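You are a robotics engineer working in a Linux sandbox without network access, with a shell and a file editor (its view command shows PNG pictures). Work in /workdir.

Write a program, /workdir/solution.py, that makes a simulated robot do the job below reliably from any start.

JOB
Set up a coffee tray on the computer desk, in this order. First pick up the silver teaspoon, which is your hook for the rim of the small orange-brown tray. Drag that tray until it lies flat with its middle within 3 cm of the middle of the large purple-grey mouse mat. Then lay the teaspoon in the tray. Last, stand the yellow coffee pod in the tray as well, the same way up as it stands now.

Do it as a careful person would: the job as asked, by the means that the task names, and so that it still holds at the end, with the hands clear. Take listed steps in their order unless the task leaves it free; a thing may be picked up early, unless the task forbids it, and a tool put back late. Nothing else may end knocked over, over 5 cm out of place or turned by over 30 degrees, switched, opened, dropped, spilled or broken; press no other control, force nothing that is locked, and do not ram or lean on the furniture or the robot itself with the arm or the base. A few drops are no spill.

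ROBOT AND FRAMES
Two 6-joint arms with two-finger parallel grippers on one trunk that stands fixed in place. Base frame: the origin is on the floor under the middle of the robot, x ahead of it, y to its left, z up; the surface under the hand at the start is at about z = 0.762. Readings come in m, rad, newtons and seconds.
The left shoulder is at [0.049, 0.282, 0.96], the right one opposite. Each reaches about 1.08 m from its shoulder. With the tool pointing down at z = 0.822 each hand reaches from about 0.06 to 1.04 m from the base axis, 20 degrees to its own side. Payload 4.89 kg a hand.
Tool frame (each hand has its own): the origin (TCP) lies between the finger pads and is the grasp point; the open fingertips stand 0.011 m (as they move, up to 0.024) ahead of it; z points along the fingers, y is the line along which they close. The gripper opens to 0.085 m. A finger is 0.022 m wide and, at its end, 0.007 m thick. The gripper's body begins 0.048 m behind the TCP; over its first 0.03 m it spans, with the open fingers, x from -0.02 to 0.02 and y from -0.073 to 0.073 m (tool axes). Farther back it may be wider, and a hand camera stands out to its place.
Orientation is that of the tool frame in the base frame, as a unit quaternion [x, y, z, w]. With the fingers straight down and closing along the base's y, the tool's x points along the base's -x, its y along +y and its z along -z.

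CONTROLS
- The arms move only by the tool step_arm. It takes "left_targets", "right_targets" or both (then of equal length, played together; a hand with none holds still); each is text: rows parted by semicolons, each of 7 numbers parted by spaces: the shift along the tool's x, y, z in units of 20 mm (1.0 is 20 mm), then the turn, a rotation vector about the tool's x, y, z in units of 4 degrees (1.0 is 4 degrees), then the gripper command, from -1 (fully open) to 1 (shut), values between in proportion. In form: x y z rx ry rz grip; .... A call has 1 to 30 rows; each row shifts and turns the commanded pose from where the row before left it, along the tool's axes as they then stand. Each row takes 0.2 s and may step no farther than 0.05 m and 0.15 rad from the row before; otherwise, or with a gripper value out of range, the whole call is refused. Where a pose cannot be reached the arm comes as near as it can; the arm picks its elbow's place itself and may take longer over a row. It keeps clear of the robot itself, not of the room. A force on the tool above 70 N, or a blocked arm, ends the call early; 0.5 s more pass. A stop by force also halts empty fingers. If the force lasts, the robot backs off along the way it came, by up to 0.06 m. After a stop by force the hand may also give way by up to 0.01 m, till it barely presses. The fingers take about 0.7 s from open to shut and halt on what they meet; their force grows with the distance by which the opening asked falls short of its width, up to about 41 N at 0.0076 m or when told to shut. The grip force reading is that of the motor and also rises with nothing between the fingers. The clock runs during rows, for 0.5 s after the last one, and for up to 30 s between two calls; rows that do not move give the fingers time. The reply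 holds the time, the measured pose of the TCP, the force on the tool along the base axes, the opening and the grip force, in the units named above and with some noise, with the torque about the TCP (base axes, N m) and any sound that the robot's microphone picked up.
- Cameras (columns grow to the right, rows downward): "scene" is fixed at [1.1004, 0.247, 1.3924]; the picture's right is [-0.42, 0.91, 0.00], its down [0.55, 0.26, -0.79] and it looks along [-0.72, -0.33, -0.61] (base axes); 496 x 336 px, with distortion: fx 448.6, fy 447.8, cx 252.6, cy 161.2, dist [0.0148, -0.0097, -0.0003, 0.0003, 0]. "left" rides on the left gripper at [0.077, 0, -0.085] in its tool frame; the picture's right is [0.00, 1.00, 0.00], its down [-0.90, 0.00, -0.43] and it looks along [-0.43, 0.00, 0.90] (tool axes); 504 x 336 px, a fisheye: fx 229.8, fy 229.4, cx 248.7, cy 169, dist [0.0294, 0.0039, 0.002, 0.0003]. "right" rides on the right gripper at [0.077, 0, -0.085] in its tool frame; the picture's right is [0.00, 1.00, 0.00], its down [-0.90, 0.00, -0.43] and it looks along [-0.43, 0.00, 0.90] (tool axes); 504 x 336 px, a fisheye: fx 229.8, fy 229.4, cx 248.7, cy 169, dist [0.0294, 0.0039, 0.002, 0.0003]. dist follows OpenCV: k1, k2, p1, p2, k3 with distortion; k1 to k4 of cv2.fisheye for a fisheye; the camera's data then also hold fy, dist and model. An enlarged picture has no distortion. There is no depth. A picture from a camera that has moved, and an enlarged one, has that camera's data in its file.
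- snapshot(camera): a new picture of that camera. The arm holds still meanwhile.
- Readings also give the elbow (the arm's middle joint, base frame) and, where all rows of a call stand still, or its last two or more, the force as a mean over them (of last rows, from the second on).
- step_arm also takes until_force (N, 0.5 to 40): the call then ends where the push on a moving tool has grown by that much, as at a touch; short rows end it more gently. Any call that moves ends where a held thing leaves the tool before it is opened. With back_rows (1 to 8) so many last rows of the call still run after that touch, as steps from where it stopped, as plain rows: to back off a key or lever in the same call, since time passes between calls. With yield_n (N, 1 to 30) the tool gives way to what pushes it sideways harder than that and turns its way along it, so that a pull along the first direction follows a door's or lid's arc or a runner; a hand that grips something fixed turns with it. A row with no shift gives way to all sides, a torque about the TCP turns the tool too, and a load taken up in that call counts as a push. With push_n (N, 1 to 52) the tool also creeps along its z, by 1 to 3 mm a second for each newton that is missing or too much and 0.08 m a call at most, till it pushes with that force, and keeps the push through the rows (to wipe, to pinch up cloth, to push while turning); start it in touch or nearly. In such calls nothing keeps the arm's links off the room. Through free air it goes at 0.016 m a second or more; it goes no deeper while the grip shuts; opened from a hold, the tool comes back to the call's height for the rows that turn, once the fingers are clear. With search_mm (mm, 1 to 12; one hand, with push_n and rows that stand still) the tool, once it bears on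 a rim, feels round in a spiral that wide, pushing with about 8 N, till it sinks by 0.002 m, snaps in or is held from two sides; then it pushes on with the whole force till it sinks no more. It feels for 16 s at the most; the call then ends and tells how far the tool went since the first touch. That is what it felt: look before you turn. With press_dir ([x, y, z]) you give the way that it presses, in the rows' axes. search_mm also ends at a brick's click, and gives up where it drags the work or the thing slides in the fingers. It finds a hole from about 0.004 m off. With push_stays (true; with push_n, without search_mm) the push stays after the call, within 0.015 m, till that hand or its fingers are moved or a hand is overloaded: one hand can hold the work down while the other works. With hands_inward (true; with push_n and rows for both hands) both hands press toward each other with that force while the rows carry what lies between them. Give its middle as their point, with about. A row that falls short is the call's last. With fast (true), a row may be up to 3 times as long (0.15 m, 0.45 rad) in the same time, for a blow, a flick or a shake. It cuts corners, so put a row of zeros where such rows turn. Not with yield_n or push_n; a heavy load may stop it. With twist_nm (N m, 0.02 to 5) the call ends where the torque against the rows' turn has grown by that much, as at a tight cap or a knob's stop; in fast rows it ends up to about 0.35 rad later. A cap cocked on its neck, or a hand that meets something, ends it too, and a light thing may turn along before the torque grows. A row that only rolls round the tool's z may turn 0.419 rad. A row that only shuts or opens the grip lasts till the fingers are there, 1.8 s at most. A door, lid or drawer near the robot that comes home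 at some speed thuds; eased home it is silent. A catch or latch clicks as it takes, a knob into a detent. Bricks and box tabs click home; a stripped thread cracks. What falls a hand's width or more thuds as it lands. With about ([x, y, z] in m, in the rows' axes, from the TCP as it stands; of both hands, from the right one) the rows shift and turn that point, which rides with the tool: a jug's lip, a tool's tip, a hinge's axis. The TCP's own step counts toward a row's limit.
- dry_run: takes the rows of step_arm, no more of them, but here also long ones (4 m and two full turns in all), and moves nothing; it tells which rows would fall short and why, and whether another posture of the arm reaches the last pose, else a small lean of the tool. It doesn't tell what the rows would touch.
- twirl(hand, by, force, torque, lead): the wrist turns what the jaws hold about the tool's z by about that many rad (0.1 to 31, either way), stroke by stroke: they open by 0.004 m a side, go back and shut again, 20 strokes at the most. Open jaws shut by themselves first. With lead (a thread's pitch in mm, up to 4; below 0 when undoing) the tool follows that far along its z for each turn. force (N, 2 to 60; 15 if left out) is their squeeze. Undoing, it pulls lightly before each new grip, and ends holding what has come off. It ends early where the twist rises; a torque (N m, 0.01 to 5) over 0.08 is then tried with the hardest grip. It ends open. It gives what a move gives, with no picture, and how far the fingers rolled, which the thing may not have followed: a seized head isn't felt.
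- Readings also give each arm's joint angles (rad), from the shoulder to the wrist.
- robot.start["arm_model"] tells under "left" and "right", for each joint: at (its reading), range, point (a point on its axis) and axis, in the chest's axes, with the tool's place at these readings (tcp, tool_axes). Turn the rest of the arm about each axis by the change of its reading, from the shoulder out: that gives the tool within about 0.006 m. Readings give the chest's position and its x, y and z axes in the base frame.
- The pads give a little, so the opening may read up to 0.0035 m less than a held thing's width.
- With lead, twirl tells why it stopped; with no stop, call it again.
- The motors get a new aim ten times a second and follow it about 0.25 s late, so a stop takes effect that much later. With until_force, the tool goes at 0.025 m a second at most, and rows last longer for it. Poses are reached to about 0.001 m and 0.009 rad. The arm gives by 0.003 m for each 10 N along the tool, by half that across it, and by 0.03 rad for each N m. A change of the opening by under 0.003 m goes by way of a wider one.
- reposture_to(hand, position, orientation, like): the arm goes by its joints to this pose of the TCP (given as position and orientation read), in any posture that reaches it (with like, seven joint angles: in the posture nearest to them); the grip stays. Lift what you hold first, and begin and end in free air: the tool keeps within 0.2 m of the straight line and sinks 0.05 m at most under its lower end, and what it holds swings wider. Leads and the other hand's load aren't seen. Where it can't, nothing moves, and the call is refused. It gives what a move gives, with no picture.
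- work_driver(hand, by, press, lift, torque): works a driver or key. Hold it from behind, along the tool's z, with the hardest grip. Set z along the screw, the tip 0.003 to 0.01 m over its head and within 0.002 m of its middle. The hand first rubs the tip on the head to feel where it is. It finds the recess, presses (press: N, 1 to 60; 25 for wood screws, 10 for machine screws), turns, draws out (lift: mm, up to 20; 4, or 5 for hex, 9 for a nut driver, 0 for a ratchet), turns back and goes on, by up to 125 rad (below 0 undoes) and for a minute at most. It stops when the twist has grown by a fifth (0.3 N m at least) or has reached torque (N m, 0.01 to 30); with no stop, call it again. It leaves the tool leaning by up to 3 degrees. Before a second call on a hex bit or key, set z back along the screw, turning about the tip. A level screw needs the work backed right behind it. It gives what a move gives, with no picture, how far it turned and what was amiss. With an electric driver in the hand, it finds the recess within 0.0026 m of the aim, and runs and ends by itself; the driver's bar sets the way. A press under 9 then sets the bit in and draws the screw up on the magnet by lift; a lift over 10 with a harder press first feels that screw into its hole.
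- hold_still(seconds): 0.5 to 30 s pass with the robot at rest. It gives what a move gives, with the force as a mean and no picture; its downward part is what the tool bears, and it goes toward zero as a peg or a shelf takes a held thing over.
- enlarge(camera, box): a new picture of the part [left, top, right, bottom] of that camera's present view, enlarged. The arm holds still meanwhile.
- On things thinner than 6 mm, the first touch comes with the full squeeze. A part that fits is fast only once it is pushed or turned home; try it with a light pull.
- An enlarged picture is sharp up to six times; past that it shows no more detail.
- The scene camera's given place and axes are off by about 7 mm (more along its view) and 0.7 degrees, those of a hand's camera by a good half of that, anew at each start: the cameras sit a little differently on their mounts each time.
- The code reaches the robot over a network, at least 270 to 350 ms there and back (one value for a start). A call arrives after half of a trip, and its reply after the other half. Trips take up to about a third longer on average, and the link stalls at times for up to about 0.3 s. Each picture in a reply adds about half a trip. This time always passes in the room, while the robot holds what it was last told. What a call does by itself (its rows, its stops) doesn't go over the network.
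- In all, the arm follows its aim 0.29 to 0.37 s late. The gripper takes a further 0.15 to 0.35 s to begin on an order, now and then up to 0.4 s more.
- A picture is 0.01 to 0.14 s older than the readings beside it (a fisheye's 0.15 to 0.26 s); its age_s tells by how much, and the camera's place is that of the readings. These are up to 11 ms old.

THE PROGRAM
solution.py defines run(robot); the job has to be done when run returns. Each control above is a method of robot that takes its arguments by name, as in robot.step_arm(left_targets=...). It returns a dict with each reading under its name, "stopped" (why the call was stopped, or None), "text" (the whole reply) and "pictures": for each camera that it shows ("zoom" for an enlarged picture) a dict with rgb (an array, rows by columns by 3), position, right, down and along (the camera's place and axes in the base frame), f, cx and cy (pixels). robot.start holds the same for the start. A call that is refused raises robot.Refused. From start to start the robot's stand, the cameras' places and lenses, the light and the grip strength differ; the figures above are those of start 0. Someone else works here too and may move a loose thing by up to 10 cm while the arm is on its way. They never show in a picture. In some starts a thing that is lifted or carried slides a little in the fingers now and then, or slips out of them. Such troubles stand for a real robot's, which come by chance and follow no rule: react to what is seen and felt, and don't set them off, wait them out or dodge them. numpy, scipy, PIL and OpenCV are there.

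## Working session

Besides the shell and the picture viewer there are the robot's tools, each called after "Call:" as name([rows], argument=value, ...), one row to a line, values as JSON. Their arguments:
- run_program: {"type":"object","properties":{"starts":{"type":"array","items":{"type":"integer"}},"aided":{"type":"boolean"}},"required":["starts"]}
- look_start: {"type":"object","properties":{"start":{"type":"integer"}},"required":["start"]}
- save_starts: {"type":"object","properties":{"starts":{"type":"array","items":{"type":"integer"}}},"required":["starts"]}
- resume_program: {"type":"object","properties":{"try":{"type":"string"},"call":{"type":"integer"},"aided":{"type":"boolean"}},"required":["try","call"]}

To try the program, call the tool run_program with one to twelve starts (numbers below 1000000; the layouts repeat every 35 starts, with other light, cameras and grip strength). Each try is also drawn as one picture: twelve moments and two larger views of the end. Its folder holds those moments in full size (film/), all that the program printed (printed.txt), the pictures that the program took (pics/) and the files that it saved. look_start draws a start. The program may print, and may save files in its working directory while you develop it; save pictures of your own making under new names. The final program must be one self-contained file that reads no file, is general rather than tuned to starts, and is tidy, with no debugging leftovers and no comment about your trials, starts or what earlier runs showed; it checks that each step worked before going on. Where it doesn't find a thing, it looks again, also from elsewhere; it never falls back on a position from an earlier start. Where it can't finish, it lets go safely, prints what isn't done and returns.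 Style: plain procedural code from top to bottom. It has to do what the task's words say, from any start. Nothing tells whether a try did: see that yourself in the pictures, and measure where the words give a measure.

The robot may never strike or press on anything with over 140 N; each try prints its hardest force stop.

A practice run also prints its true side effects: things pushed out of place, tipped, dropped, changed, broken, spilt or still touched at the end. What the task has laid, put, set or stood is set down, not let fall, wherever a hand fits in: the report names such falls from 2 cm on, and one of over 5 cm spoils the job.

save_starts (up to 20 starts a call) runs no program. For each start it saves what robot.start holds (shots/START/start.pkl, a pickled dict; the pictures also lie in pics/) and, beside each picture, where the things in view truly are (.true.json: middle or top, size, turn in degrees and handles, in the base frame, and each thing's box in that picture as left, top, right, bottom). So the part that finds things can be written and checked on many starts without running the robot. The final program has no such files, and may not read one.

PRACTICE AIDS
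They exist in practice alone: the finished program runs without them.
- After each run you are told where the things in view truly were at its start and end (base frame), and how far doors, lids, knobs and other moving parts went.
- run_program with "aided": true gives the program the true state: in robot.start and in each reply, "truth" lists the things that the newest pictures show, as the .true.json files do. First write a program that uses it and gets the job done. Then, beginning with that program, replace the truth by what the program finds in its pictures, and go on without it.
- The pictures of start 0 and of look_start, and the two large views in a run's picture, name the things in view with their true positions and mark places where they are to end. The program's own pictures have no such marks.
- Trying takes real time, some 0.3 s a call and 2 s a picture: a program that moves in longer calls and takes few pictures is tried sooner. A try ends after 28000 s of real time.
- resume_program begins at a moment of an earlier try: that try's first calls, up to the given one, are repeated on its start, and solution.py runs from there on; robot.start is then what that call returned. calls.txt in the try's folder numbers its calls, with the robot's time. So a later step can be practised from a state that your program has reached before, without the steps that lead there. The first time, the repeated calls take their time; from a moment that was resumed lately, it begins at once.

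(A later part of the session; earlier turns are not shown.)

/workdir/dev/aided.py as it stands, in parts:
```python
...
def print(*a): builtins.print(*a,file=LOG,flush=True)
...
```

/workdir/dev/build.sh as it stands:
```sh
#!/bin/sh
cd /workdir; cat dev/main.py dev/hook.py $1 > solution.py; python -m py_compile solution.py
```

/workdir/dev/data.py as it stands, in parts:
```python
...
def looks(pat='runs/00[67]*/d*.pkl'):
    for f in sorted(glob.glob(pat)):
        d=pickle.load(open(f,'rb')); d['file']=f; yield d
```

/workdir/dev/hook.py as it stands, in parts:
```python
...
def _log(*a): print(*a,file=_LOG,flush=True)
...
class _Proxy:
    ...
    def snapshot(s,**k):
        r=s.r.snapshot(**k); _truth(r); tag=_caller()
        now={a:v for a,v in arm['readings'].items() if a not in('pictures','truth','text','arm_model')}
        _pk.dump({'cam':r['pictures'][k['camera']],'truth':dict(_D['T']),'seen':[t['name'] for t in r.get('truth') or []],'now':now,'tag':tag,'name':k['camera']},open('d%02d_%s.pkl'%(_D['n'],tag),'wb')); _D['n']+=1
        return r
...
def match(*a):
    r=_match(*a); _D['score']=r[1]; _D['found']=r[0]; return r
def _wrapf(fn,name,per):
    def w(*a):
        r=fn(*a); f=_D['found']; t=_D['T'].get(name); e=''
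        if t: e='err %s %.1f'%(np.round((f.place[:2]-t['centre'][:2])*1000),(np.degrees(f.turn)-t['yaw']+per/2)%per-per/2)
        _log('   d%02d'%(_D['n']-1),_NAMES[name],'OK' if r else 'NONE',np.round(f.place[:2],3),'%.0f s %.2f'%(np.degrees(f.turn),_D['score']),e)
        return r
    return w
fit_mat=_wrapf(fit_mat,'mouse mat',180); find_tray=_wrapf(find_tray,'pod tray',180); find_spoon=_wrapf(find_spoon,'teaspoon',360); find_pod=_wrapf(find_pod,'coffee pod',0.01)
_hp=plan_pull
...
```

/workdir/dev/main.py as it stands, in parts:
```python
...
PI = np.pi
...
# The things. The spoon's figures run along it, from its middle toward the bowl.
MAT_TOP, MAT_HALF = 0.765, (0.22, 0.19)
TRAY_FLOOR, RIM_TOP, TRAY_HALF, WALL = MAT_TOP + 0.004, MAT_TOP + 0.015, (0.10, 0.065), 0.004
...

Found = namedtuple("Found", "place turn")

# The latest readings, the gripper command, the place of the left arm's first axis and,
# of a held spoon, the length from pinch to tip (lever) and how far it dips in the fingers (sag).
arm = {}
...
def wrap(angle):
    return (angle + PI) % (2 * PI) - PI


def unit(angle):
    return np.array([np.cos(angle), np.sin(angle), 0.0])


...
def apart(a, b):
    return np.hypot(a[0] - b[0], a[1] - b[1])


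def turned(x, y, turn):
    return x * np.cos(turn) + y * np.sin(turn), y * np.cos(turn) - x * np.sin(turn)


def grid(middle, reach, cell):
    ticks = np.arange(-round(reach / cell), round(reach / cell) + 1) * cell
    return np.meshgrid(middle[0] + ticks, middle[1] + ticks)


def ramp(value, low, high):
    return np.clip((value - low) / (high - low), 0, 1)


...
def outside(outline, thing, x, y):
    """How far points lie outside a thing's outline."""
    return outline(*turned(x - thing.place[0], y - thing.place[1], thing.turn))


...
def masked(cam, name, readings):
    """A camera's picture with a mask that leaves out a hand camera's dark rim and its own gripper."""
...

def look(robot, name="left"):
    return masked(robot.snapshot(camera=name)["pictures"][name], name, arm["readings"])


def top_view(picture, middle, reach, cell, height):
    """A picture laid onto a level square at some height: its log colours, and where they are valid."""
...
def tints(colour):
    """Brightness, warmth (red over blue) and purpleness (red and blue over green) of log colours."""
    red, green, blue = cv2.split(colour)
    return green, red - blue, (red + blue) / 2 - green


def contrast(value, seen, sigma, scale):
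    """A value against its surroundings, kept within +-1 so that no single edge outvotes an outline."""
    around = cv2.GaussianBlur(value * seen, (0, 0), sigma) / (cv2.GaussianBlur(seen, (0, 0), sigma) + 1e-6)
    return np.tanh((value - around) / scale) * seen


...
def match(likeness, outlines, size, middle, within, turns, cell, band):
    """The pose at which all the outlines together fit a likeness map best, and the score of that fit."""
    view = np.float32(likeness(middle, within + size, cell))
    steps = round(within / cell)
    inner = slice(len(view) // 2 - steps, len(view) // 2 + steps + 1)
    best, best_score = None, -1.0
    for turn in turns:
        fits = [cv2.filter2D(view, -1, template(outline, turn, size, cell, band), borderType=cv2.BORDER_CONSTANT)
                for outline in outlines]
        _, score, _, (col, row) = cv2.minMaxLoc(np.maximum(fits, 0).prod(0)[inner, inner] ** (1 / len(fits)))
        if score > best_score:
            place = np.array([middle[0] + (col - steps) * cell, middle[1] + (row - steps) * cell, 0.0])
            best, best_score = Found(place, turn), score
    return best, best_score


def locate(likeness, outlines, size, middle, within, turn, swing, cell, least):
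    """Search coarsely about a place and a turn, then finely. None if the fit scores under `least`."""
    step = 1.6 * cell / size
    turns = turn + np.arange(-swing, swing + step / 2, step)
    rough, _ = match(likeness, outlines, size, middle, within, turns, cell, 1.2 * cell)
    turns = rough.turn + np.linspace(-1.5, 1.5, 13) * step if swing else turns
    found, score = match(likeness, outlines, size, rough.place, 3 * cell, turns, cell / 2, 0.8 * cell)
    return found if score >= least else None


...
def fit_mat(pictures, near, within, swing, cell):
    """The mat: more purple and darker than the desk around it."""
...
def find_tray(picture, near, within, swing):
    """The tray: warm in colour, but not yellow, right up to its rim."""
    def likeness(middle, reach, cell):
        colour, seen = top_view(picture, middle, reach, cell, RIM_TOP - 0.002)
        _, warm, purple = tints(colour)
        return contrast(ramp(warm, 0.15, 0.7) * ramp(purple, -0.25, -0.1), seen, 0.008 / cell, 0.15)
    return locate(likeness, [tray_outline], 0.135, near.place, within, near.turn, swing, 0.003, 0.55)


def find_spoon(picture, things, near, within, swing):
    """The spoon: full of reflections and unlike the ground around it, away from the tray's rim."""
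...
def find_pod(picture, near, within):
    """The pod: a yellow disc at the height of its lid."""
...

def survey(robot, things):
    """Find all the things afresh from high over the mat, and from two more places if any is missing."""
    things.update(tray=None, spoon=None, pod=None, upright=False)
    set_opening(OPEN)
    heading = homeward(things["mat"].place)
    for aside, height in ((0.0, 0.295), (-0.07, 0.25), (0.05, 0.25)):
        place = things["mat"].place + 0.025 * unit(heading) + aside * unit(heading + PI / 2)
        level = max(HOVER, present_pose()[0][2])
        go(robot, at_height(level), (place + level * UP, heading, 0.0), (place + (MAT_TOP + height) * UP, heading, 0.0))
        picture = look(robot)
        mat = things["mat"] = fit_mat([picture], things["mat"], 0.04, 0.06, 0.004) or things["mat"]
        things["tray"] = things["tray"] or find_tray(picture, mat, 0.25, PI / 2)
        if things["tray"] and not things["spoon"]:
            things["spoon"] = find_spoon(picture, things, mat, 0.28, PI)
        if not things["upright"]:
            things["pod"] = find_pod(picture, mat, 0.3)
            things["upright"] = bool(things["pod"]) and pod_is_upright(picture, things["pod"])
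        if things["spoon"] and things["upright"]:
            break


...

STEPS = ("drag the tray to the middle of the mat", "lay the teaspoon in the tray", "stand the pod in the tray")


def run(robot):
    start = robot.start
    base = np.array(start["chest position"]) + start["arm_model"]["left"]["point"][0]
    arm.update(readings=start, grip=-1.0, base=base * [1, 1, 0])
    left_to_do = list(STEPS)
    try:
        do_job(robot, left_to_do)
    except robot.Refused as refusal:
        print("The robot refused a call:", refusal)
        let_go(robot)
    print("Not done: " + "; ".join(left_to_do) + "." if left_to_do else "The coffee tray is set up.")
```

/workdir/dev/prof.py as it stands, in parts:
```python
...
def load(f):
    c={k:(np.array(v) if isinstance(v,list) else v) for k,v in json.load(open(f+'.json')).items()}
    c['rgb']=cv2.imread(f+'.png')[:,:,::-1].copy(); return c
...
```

View /workdir/dev/s.png

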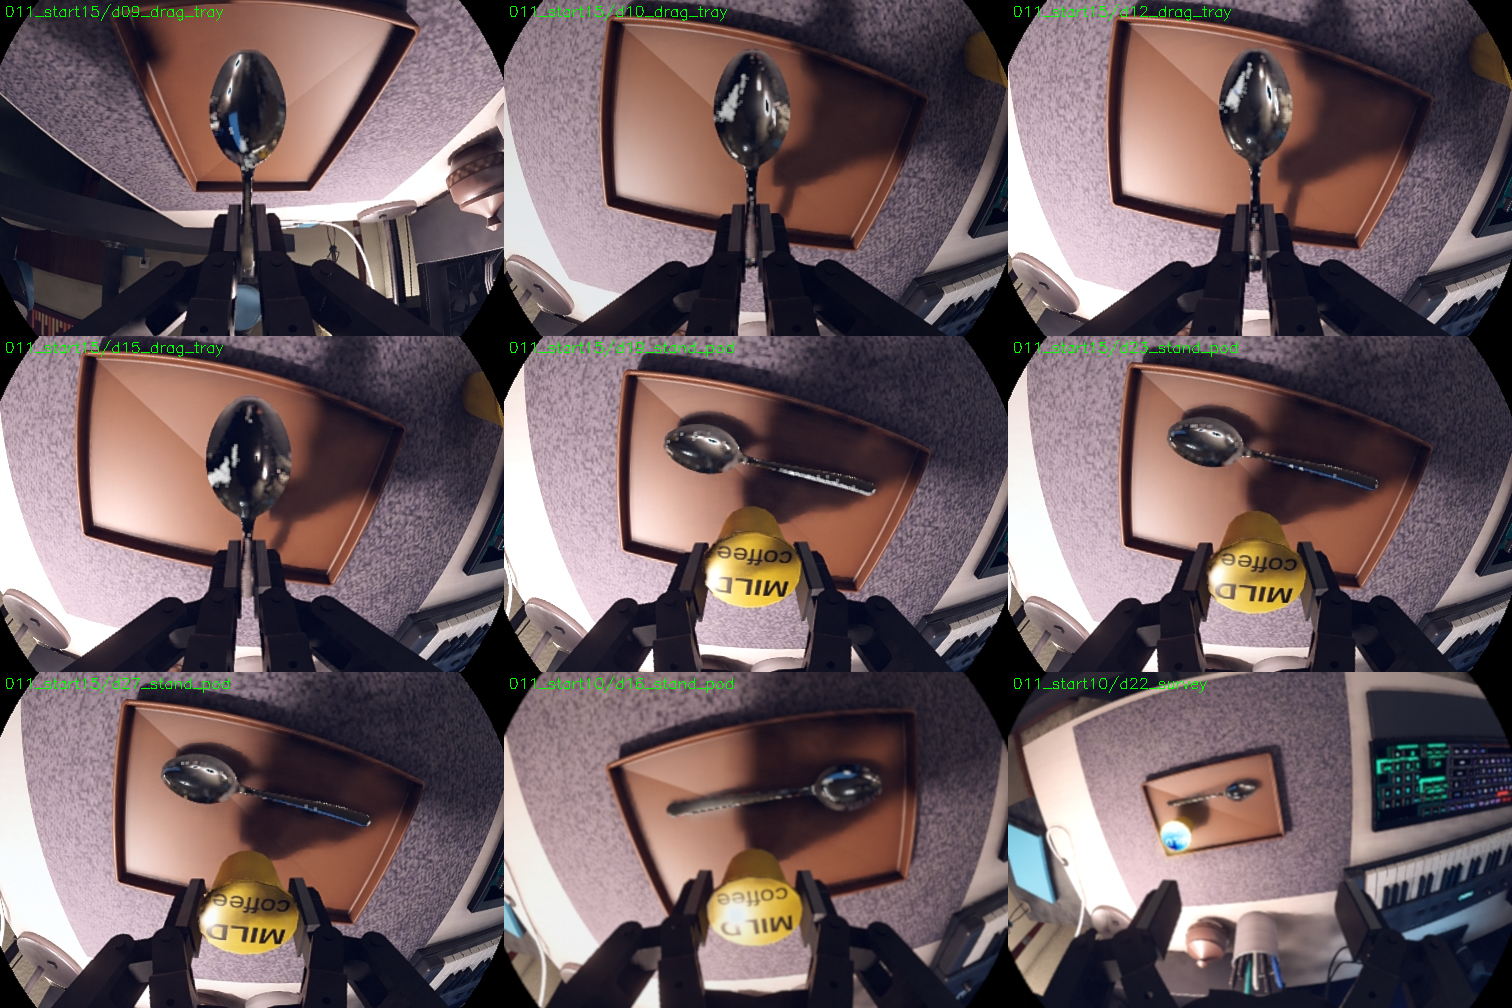

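```bash
cd /workdir && cat > dev/t_tv.py <<'E'
import sys,pickle,cv2,numpy as np
sys.path.insert(0,'dev')
import main as M
ims=[]
for f in sys.argv[1:]:
    d=pickle.load(open(f,'rb')); pic=M.masked(d['cam'],d['name'],d['now']); t=d['truth']['pod tray']
    c=np.array(t['centre']); cell=0.001
    col,seen=M.top_view(pic,c,0.15,cell,M.RIM_TOP-0.002)
    im=np.uint8(np.clip(np.exp(col)-8,0,255))[:,:,::-1].copy()
    _,warm,purple=M.tints(col)
    lk=M.ramp(warm,0.15,0.7)*M.ramp(purple,-0.25,-0.1)*seen
    im2=cv2.cvtColor(np.uint8(lk*255),cv2.COLOR_GRAY2BGR)
    x,y=M.grid(c,0.15,cell); o=M.outside(M.tray_outline,M.Found(c,np.radians(t['yaw'])),x,y)
    for i in (im,im2): i[abs(o)<0.0005]=(0,255,0)
    cv2.putText(im,f[5:-4],(2,12),0,0.4,(0,255,0),1)
    ims.append(np.vstack([im,im2]))
    print(f,np.round(d['cam']['position'],3),d['cam'].get('age_s'),d['now']['left_position'], t['size'] if 'size' in t else '')
rows=[np.hstack(ims[i:i+5]+[ims[0]*0]*(5-len(ims[i:i+5]))) for i in range(0,len(ims),5)]
cv2.imwrite('dev/s.png',np.vstack(rows))
E
python dev/t_tv.py runs/011_start15/d04* runs/011_start15/d09* runs/011_start15/d10* runs/011_start15/d11* runs/011_start15/d15* runs/011_start15/d19* runs/011_start15/d16* runs/011_start10/d16* runs/011_start3/d04* runs/011_start6/d04*
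```

```text
runs/011_start15/d04_drag_tray.pkl [0.552 0.032 0.911] 0.184 [0.6112, -0.0151, 0.8264] [0.2, 0.13, 0.015]
runs/011_start15/d09_drag_tray.pkl [0.689 0.104 0.869] 0.208 [0.6014, 0.0318, 0.8515] [0.2, 0.13, 0.015]
runs/011_start15/d10_drag_tray.pkl [0.553 0.035 0.908] 0.199 [0.6117, -0.0119, 0.8228] [0.2, 0.13, 0.015]
runs/011_start15/d11_drag_tray.pkl [ 0.642 -0.078  0.86 ] 0.202 [0.5702, 0.0119, 0.85] [0.2, 0.13, 0.015]
runs/011_start15/d15_drag_tray.pkl [0.549 0.035 0.908] 0.187 [0.6094, -0.012, 0.8237] [0.2, 0.13, 0.015]
runs/011_start15/d19_stand_pod.pkl [0.524 0.028 0.912] 0.212 [0.5828, -0.0213, 0.8276] [0.2, 0.13, 0.015]
runs/011_start15/d16_survey.pkl [0.51  0.068 1.147] 0.188 [0.5702, 0.0208, 1.062] [0.2, 0.13, 0.015]
runs/011_start10/d16_stand_pod.pkl [0.357 0.368 0.912] 0.241 [0.4343, 0.3587, 0.8269] [0.2, 0.13, 0.015]
runs/011_start3/d04_drag_tray.pkl [ 0.563 -0.107  0.885] 0.185 [0.641, -0.1876, 0.8592] [0.2, 0.13, 0.015]
runs/011_start6/d04_drag_tray.pkl [ 0.569 -0.108  0.887] 0.23 [0.6464, -0.1869, 0.8602] [0.2, 0.13, 0.015]
```

View /workdir/dev/s.png

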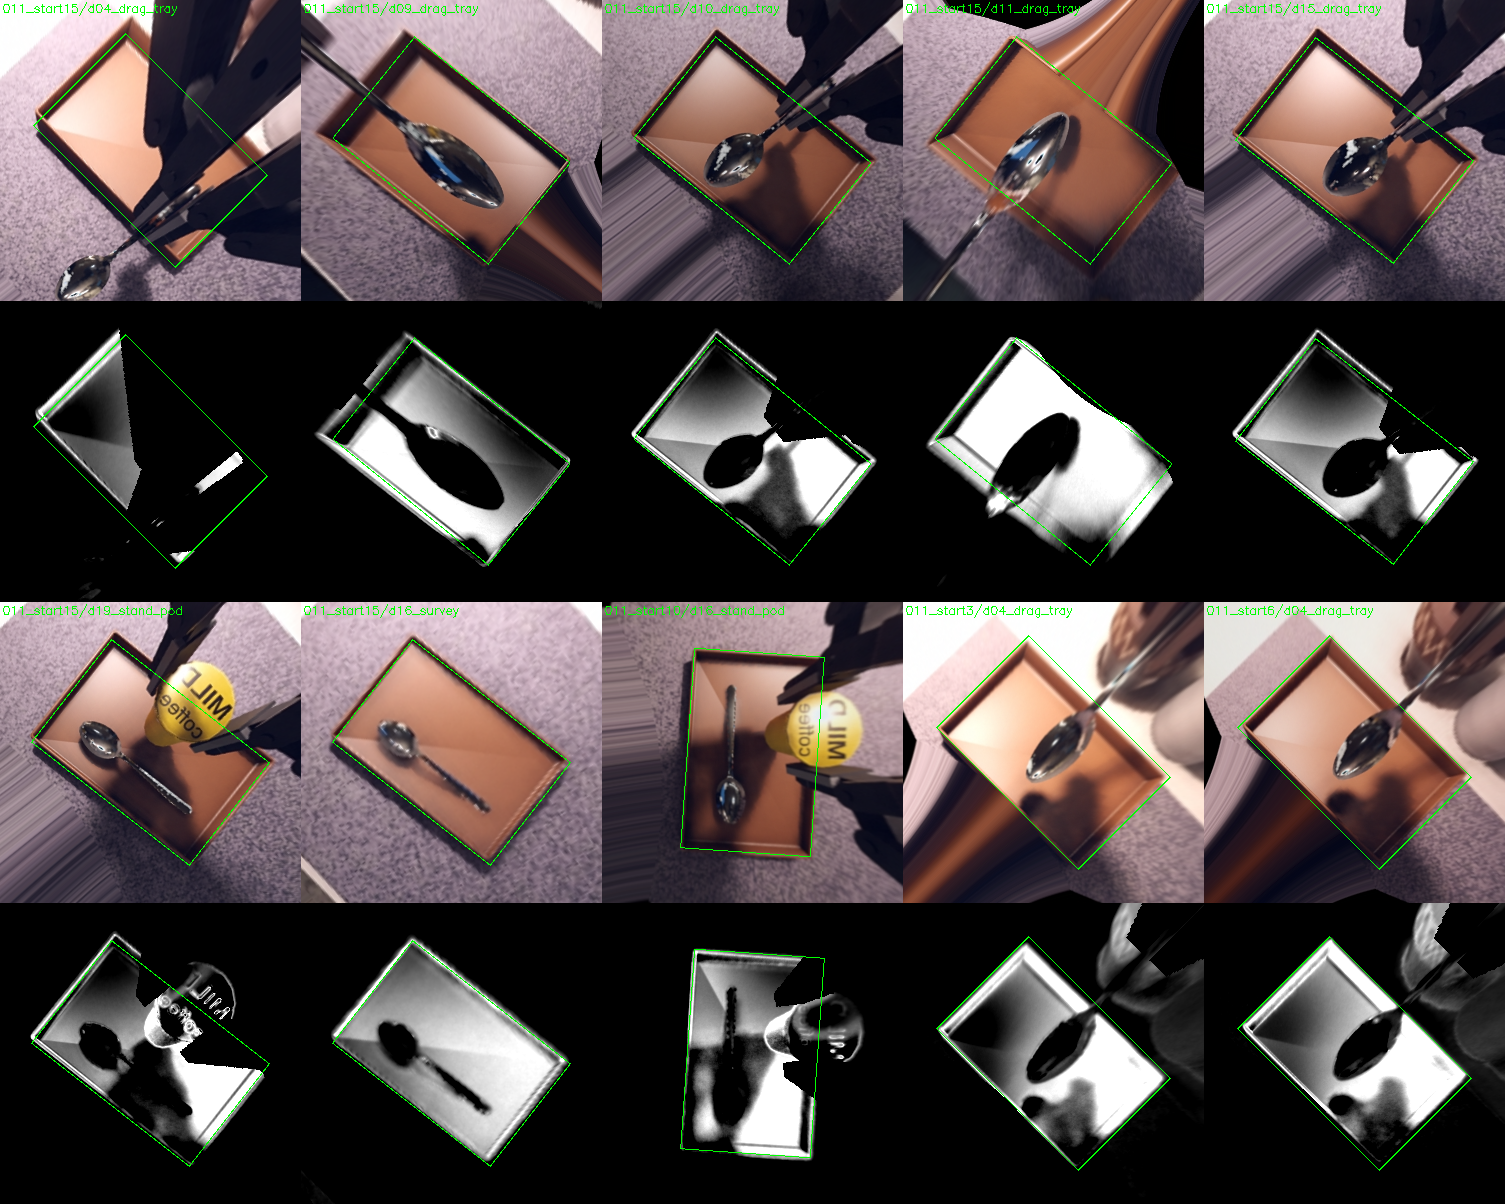

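```bash
cd /workdir && nproc && cat > dev/t_tray.py <<'E'
import sys,pickle,cv2,numpy as np,time
sys.path.insert(0,'dev')
import main as M, data
from multiprocessing import Pool
cv2.setNumThreads(1)
from main import *
def feat(kind,colour,seen,cell):
    light,warm,purple=tints(colour)
    ny=ramp(purple,-0.25,-0.1)
    if kind==0: return contrast(ramp(warm,0.15,0.7)*ny,seen,0.008/cell,0.15)
    if kind==1: return contrast(np.clip(warm,-0.3,0.7),seen*ny,0.008/cell,0.1)
    if kind==2: return contrast(np.clip(warm,-0.3,0.7),seen*ny,0.008/cell,0.06)
    if kind==3: return contrast(np.clip(warm-purple,-0.4,0.7),seen*ny,0.008/cell,0.1)
    if kind==4: return contrast(np.clip(warm,-0.3,0.5),seen*ny,0.008/cell,0.08)
    if kind==5: return contrast(np.clip(warm,-0.3,0.7),seen*ny,0.014/cell,0.12)
def ft(picture,near,within,swing,kind,hs):
    def lk(h):
        def likeness(middle,reach,cell):
            colour,seen=top_view(picture,middle,reach,cell,RIM_TOP-0.002+h)
            return feat(kind,colour,seen,cell)
        return likeness
    cell=0.003;size=0.135; step=1.6*cell/size
    best=None
    for h in hs:
        turns=near.turn+np.arange(-swing,swing+step/2,step)
        rough,s=match(lk(h),[tray_outline],size,near.place,within,turns,cell,1.2*cell)
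        if best is None or s>best[1]: best=(rough,s,h)
    rough,_,h=best
    turns=rough.turn+np.linspace(-1.5,1.5,13)*step
    f,s=match(lk(h),[tray_outline],size,rough.place,3*cell,turns,cell/2,0.8*cell)
    return f,s,h
def one(a):
    f,kind,hs=a
    d=pickle.load(open(f,'rb')); pic=masked(d['cam'],d['name'],d['now']); t=d['truth']['pod tray']
    c=np.array(t['centre'])*[1,1,0]; y=np.radians(t['yaw'])
    rs=np.random.RandomState(abs(hash(f[-25:]))%1000*0+len(f))
    r,s,h=ft(pic,Found(c+[0.013,-0.02,0],y+0.1),0.12,0.7,kind,hs)
    # negative: tray outside the window
    cp=np.array(d['cam']['position'])*[1,1,0]
    n=max(ft(pic,Found(c+0.13*unit(y+k*PI/2+0.6),y+0.1),0.06,0.7,kind,hs[len(hs)//2:len(hs)//2+1])[1] for k in range(4))
    return apart(r.place,c)*1000,np.degrees(wrap(2*(r.turn-y))/2),s,h,n
if __name__=='__main__':
    fs=[d['file'] for d in data.looks('runs/01*/d*.pkl') if d['tag'] in('drag_tray','stand_pod') and 'pod tray' in d['seen']]
    print(len(fs))
    for kind in eval(sys.argv[1]):
      for hs in eval(sys.argv[2]):
        t0=time.time()
        with Pool() as p: R=np.array(p.map(one,[(f,kind,hs) for f in fs]))
        print(kind,hs,'err med %.1f p90 %.1f max %.1f | turn max %.1f | score min %.2f p10 %.2f med %.2f | neg max %.2f p90 %.2f'%(np.median(R[:,0]),np.percentile(R[:,0],90),R[:,0].max(),abs(R[:,1]).max(),R[:,2].min(),np.percentile(R[:,2],10),np.median(R[:,2]),R[:,4].max(),np.percentile(R[:,4],90)),'%.0fs'%(time.time()-t0))
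        for i in np.argsort(-R[:,0])[:4]: print('     ',fs[i][5:-4],np.round(R[i],3))
E
python dev/t_tray.py "range(6)" "[(0,),(-0.008,-0.004,0,0.004,0.008)]"
```

```text
2
103
0 (0,) err med 3.6 p90 9.1 max 18.1 | turn max 4.8 | score min 0.40 p10 0.57 med 0.99 | neg max 0.62 p90 0.53 32s
      011_start15/d19_stand_pod [18.118 -4.838  0.401  0.     0.292]
      011_start15/d09_drag_tray [15.628 -0.255  0.596  0.     0.391]
      011_start15/d13_drag_tray [15.532  0.764  0.623  0.     0.472]
      011_start15/d11_drag_tray [14.714 -0.764  0.84   0.     0.321]
0 (-0.008, -0.004, 0, 0.004, 0.008) err med 3.5 p90 7.9 max 28.0 | turn max 1.3 | score min 0.54 p10 0.68 med 1.08 | neg max 0.62 p90 0.53 49s
      011_start15/d14_drag_tray [ 2.7951e+01 -2.5500e-01  1.0200e+00 -4.0000e-03  4.8700e-01]
      011_start15/d13_drag_tray [ 2.5831e+01 -1.2730e+00  1.1310e+00 -4.0000e-03  4.7200e-01]
      011_start15/d09_drag_tray [ 2.5773e+01 -2.5500e-01  6.8300e-01 -4.0000e-03  3.9100e-01]
      011_start10/d20_stand_pod [ 1.524e+01  7.640e-01  6.390e-01 -8.000e-03  2.520e-01]
1 (0,) err med 4.0 p90 9.0 max 17.4 | turn max 1.8 | score min 0.51 p10 0.66 med 1.03 | neg max 0.61 p90 0.54 32s
      011_start15/d13_drag_tray [17.357 -1.273  0.673  0.     0.396]
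      011_start15/d11_drag_tray [16.194 -0.764  0.833  0.     0.479]
      011_start15/d09_drag_tray [15.628 -0.255  0.741  0.     0.54 ]
      011_start15/d14_drag_tray [14.3   -0.764  0.732  0.     0.472]
1 (-0.008, -0.004, 0, 0.004, 0.008) err med 3.5 p90 6.1 max 30.1 | turn max 1.3 | score min 0.52 p10 0.76 med 1.13 | neg max 0.61 p90 0.54 47s
      011_start15/d14_drag_tray [ 3.0071e+01 -2.5500e-01  9.9000e-01 -4.0000e-03  4.7200e-01]
      011_start15/d13_drag_tray [ 2.7951e+01 -7.6400e-01  1.0970e+00 -4.0000e-03  3.9600e-01]
      011_start4/d09_drag_tray [10.012  0.255  0.959  0.     0.443]
      011_start15/d08_drag_tray [ 8.062e+00 -2.550e-01  9.640e-01  8.000e-03  5.460e-01]
2 (0,) err med 3.6 p90 9.1 max 17.4 | turn max 1.8 | score min 0.57 p10 0.73 med 1.17 | neg max 0.71 p90 0.61 31s
      011_start15/d13_drag_tray [17.357 -1.273  0.759  0.     0.453]
      011_start15/d11_drag_tray [16.194 -0.764  0.94   0.     0.597]
      011_start15/d06_drag_tray [15.89   0.255  0.737  0.     0.392]
      011_start15/d09_drag_tray [15.628 -0.255  0.844  0.     0.626]
2 (-0.008, -0.004, 0, 0.004, 0.008) err med 3.5 p90 6.1 max 30.1 | turn max 1.3 | score min 0.58 p10 0.84 med 1.25 | neg max 0.71 p90 0.61 48s
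      011_start15/d14_drag_tray [ 3.0071e+01 -2.5500e-01  1.1190e+00 -4.0000e-03  5.0700e-01]
      011_start15/d13_drag_tray [ 2.7951e+01 -7.6400e-01  1.2160e+00 -4.0000e-03  4.5300e-01]
      011_start15/d04_drag_tray [ 2.0616e+01  2.5500e-01  6.9800e-01 -8.0000e-03  3.9800e-01]
      011_start4/d09_drag_tray [10.012  0.255  1.107  0.     0.545]
3 (0,) err med 3.6 p90 8.3 max 63.6 | turn max 2.8 | score min 0.37 p10 0.64 med 0.91 | neg max 0.62 p90 0.53 30s
      011_start10/d12_drag_tray [63.626  0.255  0.435  0.     0.31 ]
      011_start10/d08_drag_tray [18.507  0.255  0.795  0.     0.474]
      011_start15/d09_drag_tray [16.919 -0.255  0.866  0.     0.527]
      011_start15/d11_drag_tray [16.194 -0.764  0.799  0.     0.486]
3 (-0.008, -0.004, 0, 0.004, 0.008) err med 4.5 p90 18.8 max 29.1 | turn max 1.3 | score min 0.59 p10 0.71 med 0.98 | neg max 0.62 p90 0.53 47s
      011_start15/d14_drag_tray [ 2.9069e+01 -2.5500e-01  1.0120e+00 -4.0000e-03  5.0100e-01]
      011_start15/d13_drag_tray [ 2.7951e+01 -1.2730e+00  1.0980e+00 -4.0000e-03  4.9800e-01]
      011_start12/d07_drag_tray [ 2.5773e+01 -2.5500e-01  1.0350e+00 -8.0000e-03  5.0700e-01]
      011_start7/d10_drag_tray [ 2.4885e+01 -7.6400e-01  1.1130e+00 -8.0000e-03  5.6500e-01]
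4 (0,) err med 3.6 p90 8.5 max 16.4 | turn max 1.8 | score min 0.54 p10 0.70 med 1.09 | neg max 0.62 p90 0.57 30s
      011_start15/d14_drag_tray [16.401 -0.764  0.89   0.     0.472]
      011_start15/d13_drag_tray [16.401 -1.273  0.83   0.     0.456]
      011_start15/d11_drag_tray [16.194 -0.764  0.795  0.     0.531]
      011_start15/d09_drag_tray [15.628 -0.764  0.805  0.     0.582]
4 (-0.008, -0.004, 0, 0.004, 0.008) err med 3.5 p90 5.6 max 8.5 | turn max 1.3 | score min 0.54 p10 0.76 med 1.15 | neg max 0.62 p90 0.57 47s
      011_start4/d09_drag_tray [8.515 0.255 1.027 0.    0.482]
      011_start15/d08_drag_tray [ 8.062e+00 -2.550e-01  1.043e+00  8.000e-03  5.740e-01]
      011_start3/d07_drag_tray [ 7.433 -0.255  1.069  0.     0.573]
      011_start15/d13_drag_tray [ 7.382 -0.764  1.044  0.008  0.456]
5 (0,) err med 4.0 p90 9.1 max 16.4 | turn max 1.8 | score min 0.53 p10 0.65 med 1.03 | neg max 0.61 p90 0.54 30s
      011_start15/d14_drag_tray [16.401 -0.764  0.769  0.     0.402]
      011_start15/d13_drag_tray [16.401 -1.273  0.726  0.     0.392]
      011_start15/d11_drag_tray [16.194 -0.764  0.878  0.     0.47 ]
      011_start15/d06_drag_tray [15.89   0.255  0.617  0.     0.349]
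5 (-0.008, -0.004, 0, 0.004, 0.008) err med 3.6 p90 6.1 max 30.1 | turn max 1.3 | score min 0.55 p10 0.74 med 1.10 | neg max 0.61 p90 0.54 45s
      011_start15/d14_drag_tray [ 3.0071e+01 -2.5500e-01  1.0010e+00 -4.0000e-03  4.0200e-01]
      011_start15/d13_drag_tray [ 2.7951e+01 -7.6400e-01  1.1060e+00 -4.0000e-03  3.9200e-01]
      011_start15/d04_drag_tray [ 2.2074e+01 -2.5500e-01  6.2800e-01 -8.0000e-03  2.9300e-01]
      011_start15/d11_drag_tray [16.194 -0.764  0.878  0.     0.47 ]
```

```bash
cd /workdir && cat > dev/t_cal.py <<'E'
import sys,pickle,cv2,numpy as np,time,glob
sys.path.insert(0,'dev')
import main as M, data
from main import *
from scipy.optimize import minimize
from multiprocessing import Pool
cv2.setNumThreads(1)
SC={}
_m=M.match
def mm(*a):
    r=_m(*a); SC['s']=r[1]; SC['f']=r[0]; return r
M.match=mm
def shifted(pic,d): return dict(pic,position=np.array(pic['position'])+d*np.array(pic['along']))
def one(run):
    out=[run]
    ds=list(data.looks(run+'/d*.pkl'))
    for d in [d for d in ds if d['tag']=='survey'][:2]:
        pic=masked(d['cam'],d['name'],d['now']); t=d['truth']['mouse mat']
        near=Found(np.array(t['centre'])*[1,1,0],np.radians(t['yaw']))
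        sc=[];er=[]
        D=np.arange(-0.016,0.0161,0.004)
        for dz in D:
            M.fit_mat([shifted(pic,dz)],near,0.02,0.03,0.004); sc.append(SC['s']); er.append(apart(SC['f'].place,near.place))
        out.append('mat best %+.0f sc %s err %.0f->%.0f'%(1000*D[np.argmax(sc)],np.round(sc,2),er[4]*1000,er[np.argmax(sc)]*1000))
    L=[]
    for d in [d for d in ds if d['tag'] in('drag_tray','stand_pod') and 'pod tray' in d['seen']]:
        pic=masked(d['cam'],d['name'],d['now']); t=d['truth']['pod tray']
        near=Found(np.array(t['centre'])*[1,1,0],np.radians(t['yaw']))
        sc=[];er=[]
        for dz in D:
            M.find_tray(shifted(pic,dz),near,0.012,0.03); sc.append(SC['s']); er.append(apart(SC['f'].place,near.place))
        L.append((sc,er))
    L=np.array(L); out.append('tray best %+.0f sc %s err %s'%(1000*D[L[:,0].mean(0).argmax()],np.round(L[:,0].mean(0),2),np.round(L[:,1].mean(0)*1000)))
    return '\n   '.join(out)
if __name__=='__main__':
    with Pool() as p:
        for o in p.map(one,sorted(glob.glob('runs/01[01]*'))): print(o)
E
time python dev/t_cal.py
```

```text
runs/010_start0
   mat best -8 sc [1.33 1.71 2.05 1.62 1.   1.03 1.17 1.28 1.24] err 4->4
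   mat best -8 sc [1.08 1.62 2.1  1.68 1.02 1.05 1.17 1.29 1.28] err 4->4
   tray best -4 sc [0.8  0.67 0.72 1.13 1.11 0.84 0.63 0.55 0.51] err [ 8.  8.  3.  3.  5.  9. 10. 12. 10.]
runs/010_start1
   mat best -4 sc [1.23 1.37 1.73 1.98 1.59 1.01 1.09 1.19 0.99] err 3->4
   mat best -4 sc [1.19 1.17 1.61 1.97 1.59 1.06 1.12 1.21 1.25] err 2->4
   tray best +0 sc [0.78 0.73 0.69 0.89 1.1  0.78 0.59 0.57 0.55] err [12.  9.  6.  3.  2.  3.  6.  9.  9.]
runs/010_start5
   mat best -4 sc [1.05 1.13 1.49 1.97 1.83 1.12 0.87 1.08 1.19] err 3->4
   mat best -4 sc [1.06 1.12 1.56 2.01 1.77 1.05 0.9  1.07 0.98] err 2->4
   tray best +0 sc [0.6  0.69 0.85 1.01 1.14 0.85 0.62 0.58 0.59] err [11. 11.  9.  6.  3.  3.  5.  8. 11.]
runs/011_start10
   mat best -4 sc [1.06 1.18 1.51 1.96 1.82 1.23 0.91 1.1  1.22] err 4->4
   mat best -4 sc [1.06 1.02 1.4  1.92 1.79 1.2  0.93 1.1  1.22] err 4->4
   tray best +4 sc [0.74 0.76 0.66 0.64 0.93 0.95 0.65 0.54 0.51] err [10. 10.  8.  5.  2.  2.  5.  8. 10.]
runs/011_start12
   mat best -8 sc [1.36 1.65 1.9  1.75 1.21 1.02 1.17 1.3  1.34] err 4->3
   mat best -8 sc [1.12 1.44 1.92 1.81 1.24 1.01 1.19 1.28 1.27] err 4->3
   tray best +0 sc [0.8  0.75 0.61 0.9  1.08 0.78 0.62 0.57 0.55] err [12. 11.  7.  3.  4.  5.  7. 11. 10.]
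runs/011_start15
   mat best +4 sc [1.08 0.93 1.03 1.26 1.87 2.16 1.51 0.87 1.01] err 4->6
   mat best +4 sc [1.28 1.13 1.01 1.17 1.89 2.13 1.42 0.91 1.08] err 4->6
   tray best +8 sc [0.62 0.69 0.75 0.78 0.6  0.69 0.82 0.73 0.67] err [15. 13. 12. 12.  9.  9.  7.  8. 12.]
runs/011_start3
   mat best -8 sc [1.27 1.57 1.92 1.77 1.17 0.95 1.11 1.22 1.28] err 2->6
   mat best -8 sc [1.08 1.51 1.92 1.73 1.19 1.01 1.13 1.22 1.29] err 2->6
   tray best -4 sc [0.73 0.81 0.88 1.05 1.   0.69 0.58 0.58 0.55] err [12. 10.  7.  5.  4.  6.  9. 12. 12.]
runs/011_start4
   mat best -8 sc [1.17 1.51 1.92 1.82 1.22 0.94 0.91 1.   0.98] err 6->11
   mat best -8 sc [1.01 1.35 1.85 1.81 1.25 0.98 1.09 1.17 1.23] err 6->11
   tray best -4 sc [0.67 0.76 0.83 1.01 0.93 0.63 0.55 0.55 0.56] err [13. 11.  9.  7.  6.  7.  9. 11. 12.]
runs/011_start6
   mat best -8 sc [1.17 1.78 2.05 1.62 0.89 0.96 1.15 0.93 1.18] err 3->4
   mat best -8 sc [1.01 1.76 2.09 1.61 0.9  0.98 1.17 1.13 1.15] err 3->4
   tray best -4 sc [0.73 0.75 0.95 1.09 0.79 0.6  0.55 0.55 0.53] err [ 9.  6.  3.  2.  3.  5.  9. 10. 11.]
runs/011_start7
   mat best -4 sc [0.96 1.12 1.44 1.92 1.75 1.08 0.7  1.01 1.11] err 6->7
   mat best -4 sc [0.98 0.91 1.35 1.92 1.74 1.1  0.85 1.03 1.13] err 6->7
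   tray best +4 sc [0.8  0.78 0.67 0.61 0.97 1.01 0.73 0.61 0.56] err [11.  9. 11.  7.  4.  4.  6.  8.  8.]
runs/011_start8
   mat best -4 sc [1.17 1.47 1.98 2.05 1.34 0.96 1.07 1.25 1.27] err 6->4
   mat best -4 sc [1.06 1.23 1.88 1.99 1.4  1.01 1.1  1.23 1.3 ] err 6->6
   tray best +0 sc [0.77 0.77 0.67 0.79 1.17 1.   0.74 0.62 0.58] err [13. 12.  8.  6.  4.  5.  8. 10. 11.]
real	0m39.386s
user	1m9.454s
sys	0m3.474s
```

```bash
cd /workdir && python - <<'E'
import re
s=open('dev/main.py').read()
s=s.replace('''MAT_TOP, MAT_HALF = 0.765, (0.22, 0.19)''','''MAT_TOP, MAT_HALF = 0.765, (0.2175, 0.1875)''')
s=s.replace('''Found = namedtuple("Found", "place turn")''','''STEPS = ("drag the tray to the middle of the mat", "lay the teaspoon in the tray", "stand the pod in the tray")

Found = namedtuple("Found", "place turn score", defaults=[0.0])''')
s=s.replace('''STEPS = ("drag the tray to the middle of the mat", "lay the teaspoon in the tray", "stand the pod in the tray")


def run''','''def run''')
s=s.replace('''# The latest readings, the gripper command, the place of the left arm's first axis and,
# of a held spoon, the length from pinch to tip (lever) and how far it dips in the fingers (sag).''','''# The latest readings, the gripper command, the place of the left arm's first axis, how far its
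# camera sits ahead of its stated place and, of a held spoon, the length from pinch to tip (lever)
# and how far it dips in the fingers (sag).''')
s=s.replace('''def look(robot, name="left"):
    return masked(robot.snapshot(camera=name)["pictures"][name], name, arm["readings"])
''','''def advanced(picture, shift):
    """The same picture, taken to come from a little farther along its view."""
    return dict(picture, position=picture["position"] + shift * np.array(picture["along"]))


def look(robot, name="left"):
    picture = masked(robot.snapshot(camera=name)["pictures"][name], name, arm["readings"])
    return advanced(picture, arm["camera_shift"]) if name == "left" else picture
''')
s=s.replace('''    """The pose at which all the outlines together fit a likeness map best, and the score of that fit."""''','''    """The pose at which all the outlines together fit a likeness map best."""''')
s=s.replace('''    best, best_score = None, -1.0
    for turn in turns:''','''    fitted = []
    for turn in turns:''')
s=s.replace('''        if score > best_score:
            place = np.array([middle[0] + (col - steps) * cell, middle[1] + (row - steps) * cell, 0.0])
            best, best_score = Found(place, turn), score
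    return best, best_score
''','''        place = np.array([middle[0] + (col - steps) * cell, middle[1] + (row - steps) * cell, 0.0])
        fitted.append(Found(place, turn, score))
    return max(fitted, key=lambda found: found.score)
''')
s=s.replace("rough, _ = match(","rough = match(").replace("found, score = match(","found = match(").replace("return found if score >= least","return found if found.score >= least")
s=s.replace('''    """The tray: warm in colour, but not yellow, right up to its rim."""''','''    """The tray: warmer in colour than what lies around its rim. Yellow is left out."""''')
s=s.replace('''contrast(ramp(warm, 0.15, 0.7) * ramp(purple, -0.25, -0.1), seen, 0.008 / cell, 0.15)
    return locate(likeness, [tray_outline], 0.135, near.place, within, near.turn, swing, 0.003, 0.55)''','''contrast(np.clip(warm, -0.3, 0.5), seen * ramp(purple, -0.25, -0.1), 0.008 / cell, 0.08)
    return locate(likeness, [tray_outline], 0.135, near.place, within, near.turn, swing, 0.003, 0.5)''')
s=s.replace('''def survey(robot, things):''','''def gauge_camera(picture, things):
    """Refit the mat, correcting the hand camera's place until the mat has its size. Gives the corrected picture."""
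    shifts = np.linspace(-0.012, 0.012, 9)
    fits = [fit_mat([advanced(picture, shift)], things["mat"], 0.04, 0.06, 0.004) for shift in shifts]
    if not any(fits):
        return picture
    best = np.argmax([fit.score if fit else 0 for fit in fits])
    things["mat"] = fits[best]
    arm["camera_shift"] += shifts[best]
    return advanced(picture, shifts[best])


def survey(robot, things):''')
s=s.replace('''        picture = look(robot)
        mat = things["mat"] = fit_mat([picture], things["mat"], 0.04, 0.06, 0.004) or things["mat"]
''','''        picture = gauge_camera(look(robot), things)
        mat = things["mat"]
''')
s=s.replace("arm.update(readings=start, grip=-1.0, base=base * [1, 1, 0])","arm.update(readings=start, grip=-1.0, base=base * [1, 1, 0], camera_shift=0.0)")
open('dev/main.py','w').write(s)
h=open('dev/hook.py').read()
h=h.replace("_D['score']=r[1]; _D['found']=r[0]","_D['score']=r.score; _D['found']=r")
h=h.replace("fit_mat=_wrapf(fit_mat,'mouse mat',180); ","""_gc=gauge_camera
def gauge_camera(p,things):
    r=_gc(p,things); f=things['mat']; t=_D['T'].get('mouse mat')
    _log('   d%02d'%(_D['n']-1),'mat OK',np.round(f.place[:2],3),'%.0f s %.2f'%(np.degrees(f.turn),f.score),'err %s 0'%np.round((f.place[:2]-t['centre'][:2])*1000) if t else '','shift %.3f'%arm['camera_shift']); return r
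""")
open('dev/hook.py','w').write(h)
E
cat > dev/t_all.py <<'E'
"""re-run all finders on labelled run pictures with the gauged camera"""
import sys,pickle,cv2,numpy as np,time,glob,os
sys.path.insert(0,'dev')
import main as M, data
from main import *
from multiprocessing import Pool
cv2.setNumThreads(1)
SC={}
_m=M.match
def mm(*a):
    r=_m(*a); SC['f']=r; return r
M.match=mm
def T(d,n):
    t=d['truth'][n]; return Found(np.array(t['centre'])*[1,1,0],np.radians(t['yaw']))
def pics(run):
    ds=list(data.looks(run+'/d*.pkl')); c=run+'/shift.txt'
    if not os.path.exists(c):
        d=[d for d in ds if d['tag']=='survey'][0]; M.arm['camera_shift']=0
        M.gauge_camera(masked(d['cam'],d['name'],d['now']),{'mat':T(d,'mouse mat')}); open(c,'w').write(str(M.arm['camera_shift']))
    sh=float(open(c).read())
    for d in ds:
        if d['name']=='left': yield d,advanced(masked(d['cam'],d['name'],d['now']),sh)
def one(run):
    R=[]; what=sys.argv[1]
    for d,pic in pics(run):
        tag=d['tag']; mat=T(d,'mouse mat'); th={'mat':mat,'tray':T(d,'pod tray')}
        def rec(kind,true,per):
            f=SC['f']; e=turned(*(f.place-true.place)[:2],true.turn)
            R.append((kind,d['file'][5:-4],np.hypot(*e)*1000,e[0]*1000,e[1]*1000,(np.degrees(f.turn-true.turn)+per/2)%per-per/2,f.score))
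        off=np.array([0.013,-0.02,0])
        if 't' in what:
            if tag=='survey': M.find_tray(pic,mat,0.25,PI/2); rec('tray-survey',th['tray'],180)
            elif tag in('drag_tray','stand_pod') and 'pod tray' in d['seen']: M.find_tray(pic,Found(th['tray'].place+off,th['tray'].turn+0.1),0.12,0.7); rec('tray-low',th['tray'],180)
        if 's' in what and 'teaspoon' in d['seen']:
            sp=T(d,'teaspoon')
            if tag=='survey': M.find_spoon(pic,th,mat,0.28,PI); rec('spoon-survey',sp,360)
            elif tag=='take_spoon': M.find_spoon(pic,th,Found(sp.place+off/3,sp.turn),0.11,PI); rec('spoon-hover' if d['now']['left_position'][2]>0.83 else 'spoon-low',sp,360)
        if 'p' in what and 'coffee pod' in d['seen']:
            p=T(d,'coffee pod')
            if tag=='survey': M.find_pod(pic,mat,0.3); rec('pod-survey',p,1e-3)
            elif tag=='take_pod': M.find_pod(pic,Found(p.place+off/3,0),0.12); rec('pod-hover' if d['now']['left_position'][2]>0.83 else 'pod-low',p,1e-3)
    return R
if __name__=='__main__':
    runs=sorted(sum((glob.glob('runs/%s*'%a) for a in sys.argv[2:]),[]))
    with Pool() as p: R=sum(p.map(one,runs),[])
    for k in sorted({r[0] for r in R}):
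        Q=[r for r in R if r[0]==k]; A=np.array([r[2:] for r in Q])
        print(k,len(Q),'err med %.1f p90 %.1f max %.1f | mean along %.1f across rms %.1f | turn max %.1f | score min %.2f p10 %.2f med %.2f'%(np.median(A[:,0]),np.percentile(A[:,0],90),A[:,0].max(),A[:,1].mean(),np.sqrt((A[:,2]**2).mean()),abs(A[:,3]).max(),A[:,4].min(),np.percentile(A[:,4],10),np.median(A[:,4])))
        for i in list(np.argsort(-A[:,0])[:3])+list(np.argsort(A[:,4])[:3]): print('     ',Q[i][1],np.round(A[i],2))
E
time python dev/t_all.py tsp 010 011; grep . runs/*/shift.txt
```

```text
pod-hover 15 err med 3.8 p90 5.5 max 6.8 | mean along 1.1 across rms 3.6 | turn max 0.0 | score min 0.59 p10 0.75 med 0.86
      011_start4/d13_take_pod [ 6.8  -1.33 -6.67  0.    0.88]
      011_start15/d21_take_pod [ 5.73  0.94  5.66 -0.    0.74]
      011_start3/d11_take_pod [ 5.22  1.65 -4.95 -0.    0.89]
      011_start10/d18_take_pod [ 1.49 -1.33 -0.67  0.    0.59]
      011_start15/d21_take_pod [ 5.73  0.94  5.66 -0.    0.74]
      011_start15/d29_take_pod [ 4.96  0.15  4.95 -0.    0.76]
pod-low 15 err med 4.3 p90 6.3 max 8.8 | mean along 0.8 across rms 4.2 | turn max 0.0 | score min 0.54 p10 0.56 med 0.65
      011_start4/d14_take_pod [ 8.77 -1.33 -8.67  0.    0.64]
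      010_start5/d29_take_pod [ 7.06  3.06 -6.36 -0.    0.56]
      011_start3/d12_take_pod [ 5.22  1.65 -4.95 -0.    0.78]
      011_start15/d18_take_pod [ 2.36  2.36 -0.   -0.    0.54]
      010_start5/d29_take_pod [ 7.06  3.06 -6.36 -0.    0.56]
      011_start6/d12_take_pod [ 4.85  2.36 -4.24 -0.    0.56]
pod-survey 43 err med 4.5 p90 8.9 max 11.7 | mean along 2.7 across rms 3.2 | turn max 0.0 | score min 0.14 p10 0.38 med 0.73
      011_start10/d22_survey [ 11.66 -10.1   -5.82   0.     0.14]
      011_start15/d16_survey [ 9.49  8.49  4.24 -0.    0.77]
      011_start15/d00_survey [ 9.22  7.78  4.95 -0.    0.79]
      011_start10/d22_survey [ 11.66 -10.1   -5.82   0.     0.14]
      011_start10/d21_survey [ 4.47 -2.07 -3.96  0.    0.3 ]
      011_start8/d14_survey [ 2.24  2.11  0.74 -0.    0.33]
spoon-hover 25 err med 3.7 p90 7.8 max 9.2 | mean along -1.6 across rms 2.8 | turn max 5.7 | score min 0.28 p10 0.36 med 0.47
      010_start5/d07_take_spoon [ 9.2   6.09 -6.89 -3.71  0.28]
      011_start7/d04_take_spoon [ 7.95 -3.97  6.89  0.41  0.37]
      011_start15/d02_take_spoon [ 7.8  -7.07  3.3   1.    0.48]
      010_start5/d07_take_spoon [ 9.2   6.09 -6.89 -3.71  0.28]
      011_start7/d03_take_spoon [ 3.73 -3.57  1.07  1.58  0.36]
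      011_start10/d04_take_spoon [ 6.37 -3.    5.62  0.41  0.36]
spoon-low 20 err med 2.7 p90 9.6 max 111.6 | mean along 4.5 across rms 6.9 | turn max 133.6 | score min 0.21 p10 0.29 med 0.41
      010_start0/d02_take_spoon [111.56 111.55  -1.42  69.16   0.21]
      010_start5/d08_take_spoon [  33.75  -16.85   29.25 -133.58    0.31]
      011_start15/d03_take_spoon [ 6.87 -6.36  2.59  1.58  0.42]
      010_start0/d02_take_spoon [111.56 111.55  -1.42  69.16   0.21]
      010_start5/d22_take_spoon [ 2.43  1.25 -2.08 -3.71  0.28]
      010_start5/d25_take_spoon [5.34 4.41 3.02 5.11 0.29]
spoon-survey 43 err med 5.8 p90 9.8 max 18.0 | mean along 3.7 across rms 4.5 | turn max 19.8 | score min 0.25 p10 0.27 med 0.34
      010_start5/d31_survey [ 18.03   9.33  15.42 -19.79   0.25]
      011_start15/d00_survey [13.89 13.44 -3.54 -5.15  0.33]
      011_start8/d00_survey [11.7  10.61 -4.95 -3.38  0.34]
      010_start5/d31_survey [ 18.03   9.33  15.42 -19.79   0.25]
      011_start3/d14_survey [5.66 5.6  0.79 2.76 0.25]
      011_start4/d16_survey [9.22 6.89 6.12 0.47 0.25]
tray-low 103 err med 3.5 p90 7.2 max 17.5 | mean along 0.3 across rms 3.4 | turn max 1.3 | score min 0.56 p10 0.68 med 1.17
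      011_start15/d11_drag_tray [ 17.53 -11.79 -12.97   0.25   0.78]
      011_start15/d13_drag_tray [ 15.51 -14.73   4.85   0.25   0.65]
      011_start15/d14_drag_tray [ 15.51 -14.81   4.59   0.76   0.62]
      011_start4/d05_drag_tray [ 9.82 -2.5  -9.5  -0.76  0.56]
      011_start7/d06_drag_tray [ 4.03  3.5  -2.   -0.76  0.56]
      011_start12/d03_drag_tray [ 4.03  3.5  -2.   -0.76  0.6 ]
tray-survey 43 err med 4.0 p90 6.0 max 10.0 | mean along 0.6 across rms 3.8 | turn max 0.9 | score min 1.02 p10 1.25 med 1.50
      011_start4/d00_survey [ 9.96 -3.   -9.5  -0.38  1.29]
      011_start4/d16_survey [ 8.86 -2.2  -8.58  0.09  1.5 ]
      011_start4/d12_survey [ 7.43 -2.25 -7.08  0.09  1.5 ]
      011_start8/d00_survey [ 3.54  3.54  0.   -0.38  1.02]
      011_start3/d00_survey [ 6.4  -0.71 -6.36 -0.38  1.06]
      010_start0/d00_survey [ 5.02 -3.89 -3.18 -0.38  1.2 ]
runs/010_start0/shift.txt:-0.002999999999999999
runs/010_start1/shift.txt:0.0
runs/010_start5/shift.txt:0.002999999999999999
runs/011_start10/shift.txt:0.002999999999999999
runs/011_start12/shift.txt:-0.002999999999999999
runs/011_start15/shift.txt:0.009000000000000001
runs/011_start3/shift.txt:-0.002999999999999999
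runs/011_start4/shift.txt:0.0
runs/011_start6/shift.txt:-0.002999999999999999
runs/011_start7/shift.txt:0.002999999999999999
runs/011_start8/shift.txt:0.0
real	1m3.694s
user	2m3.591s
sys	0m1.155s
```

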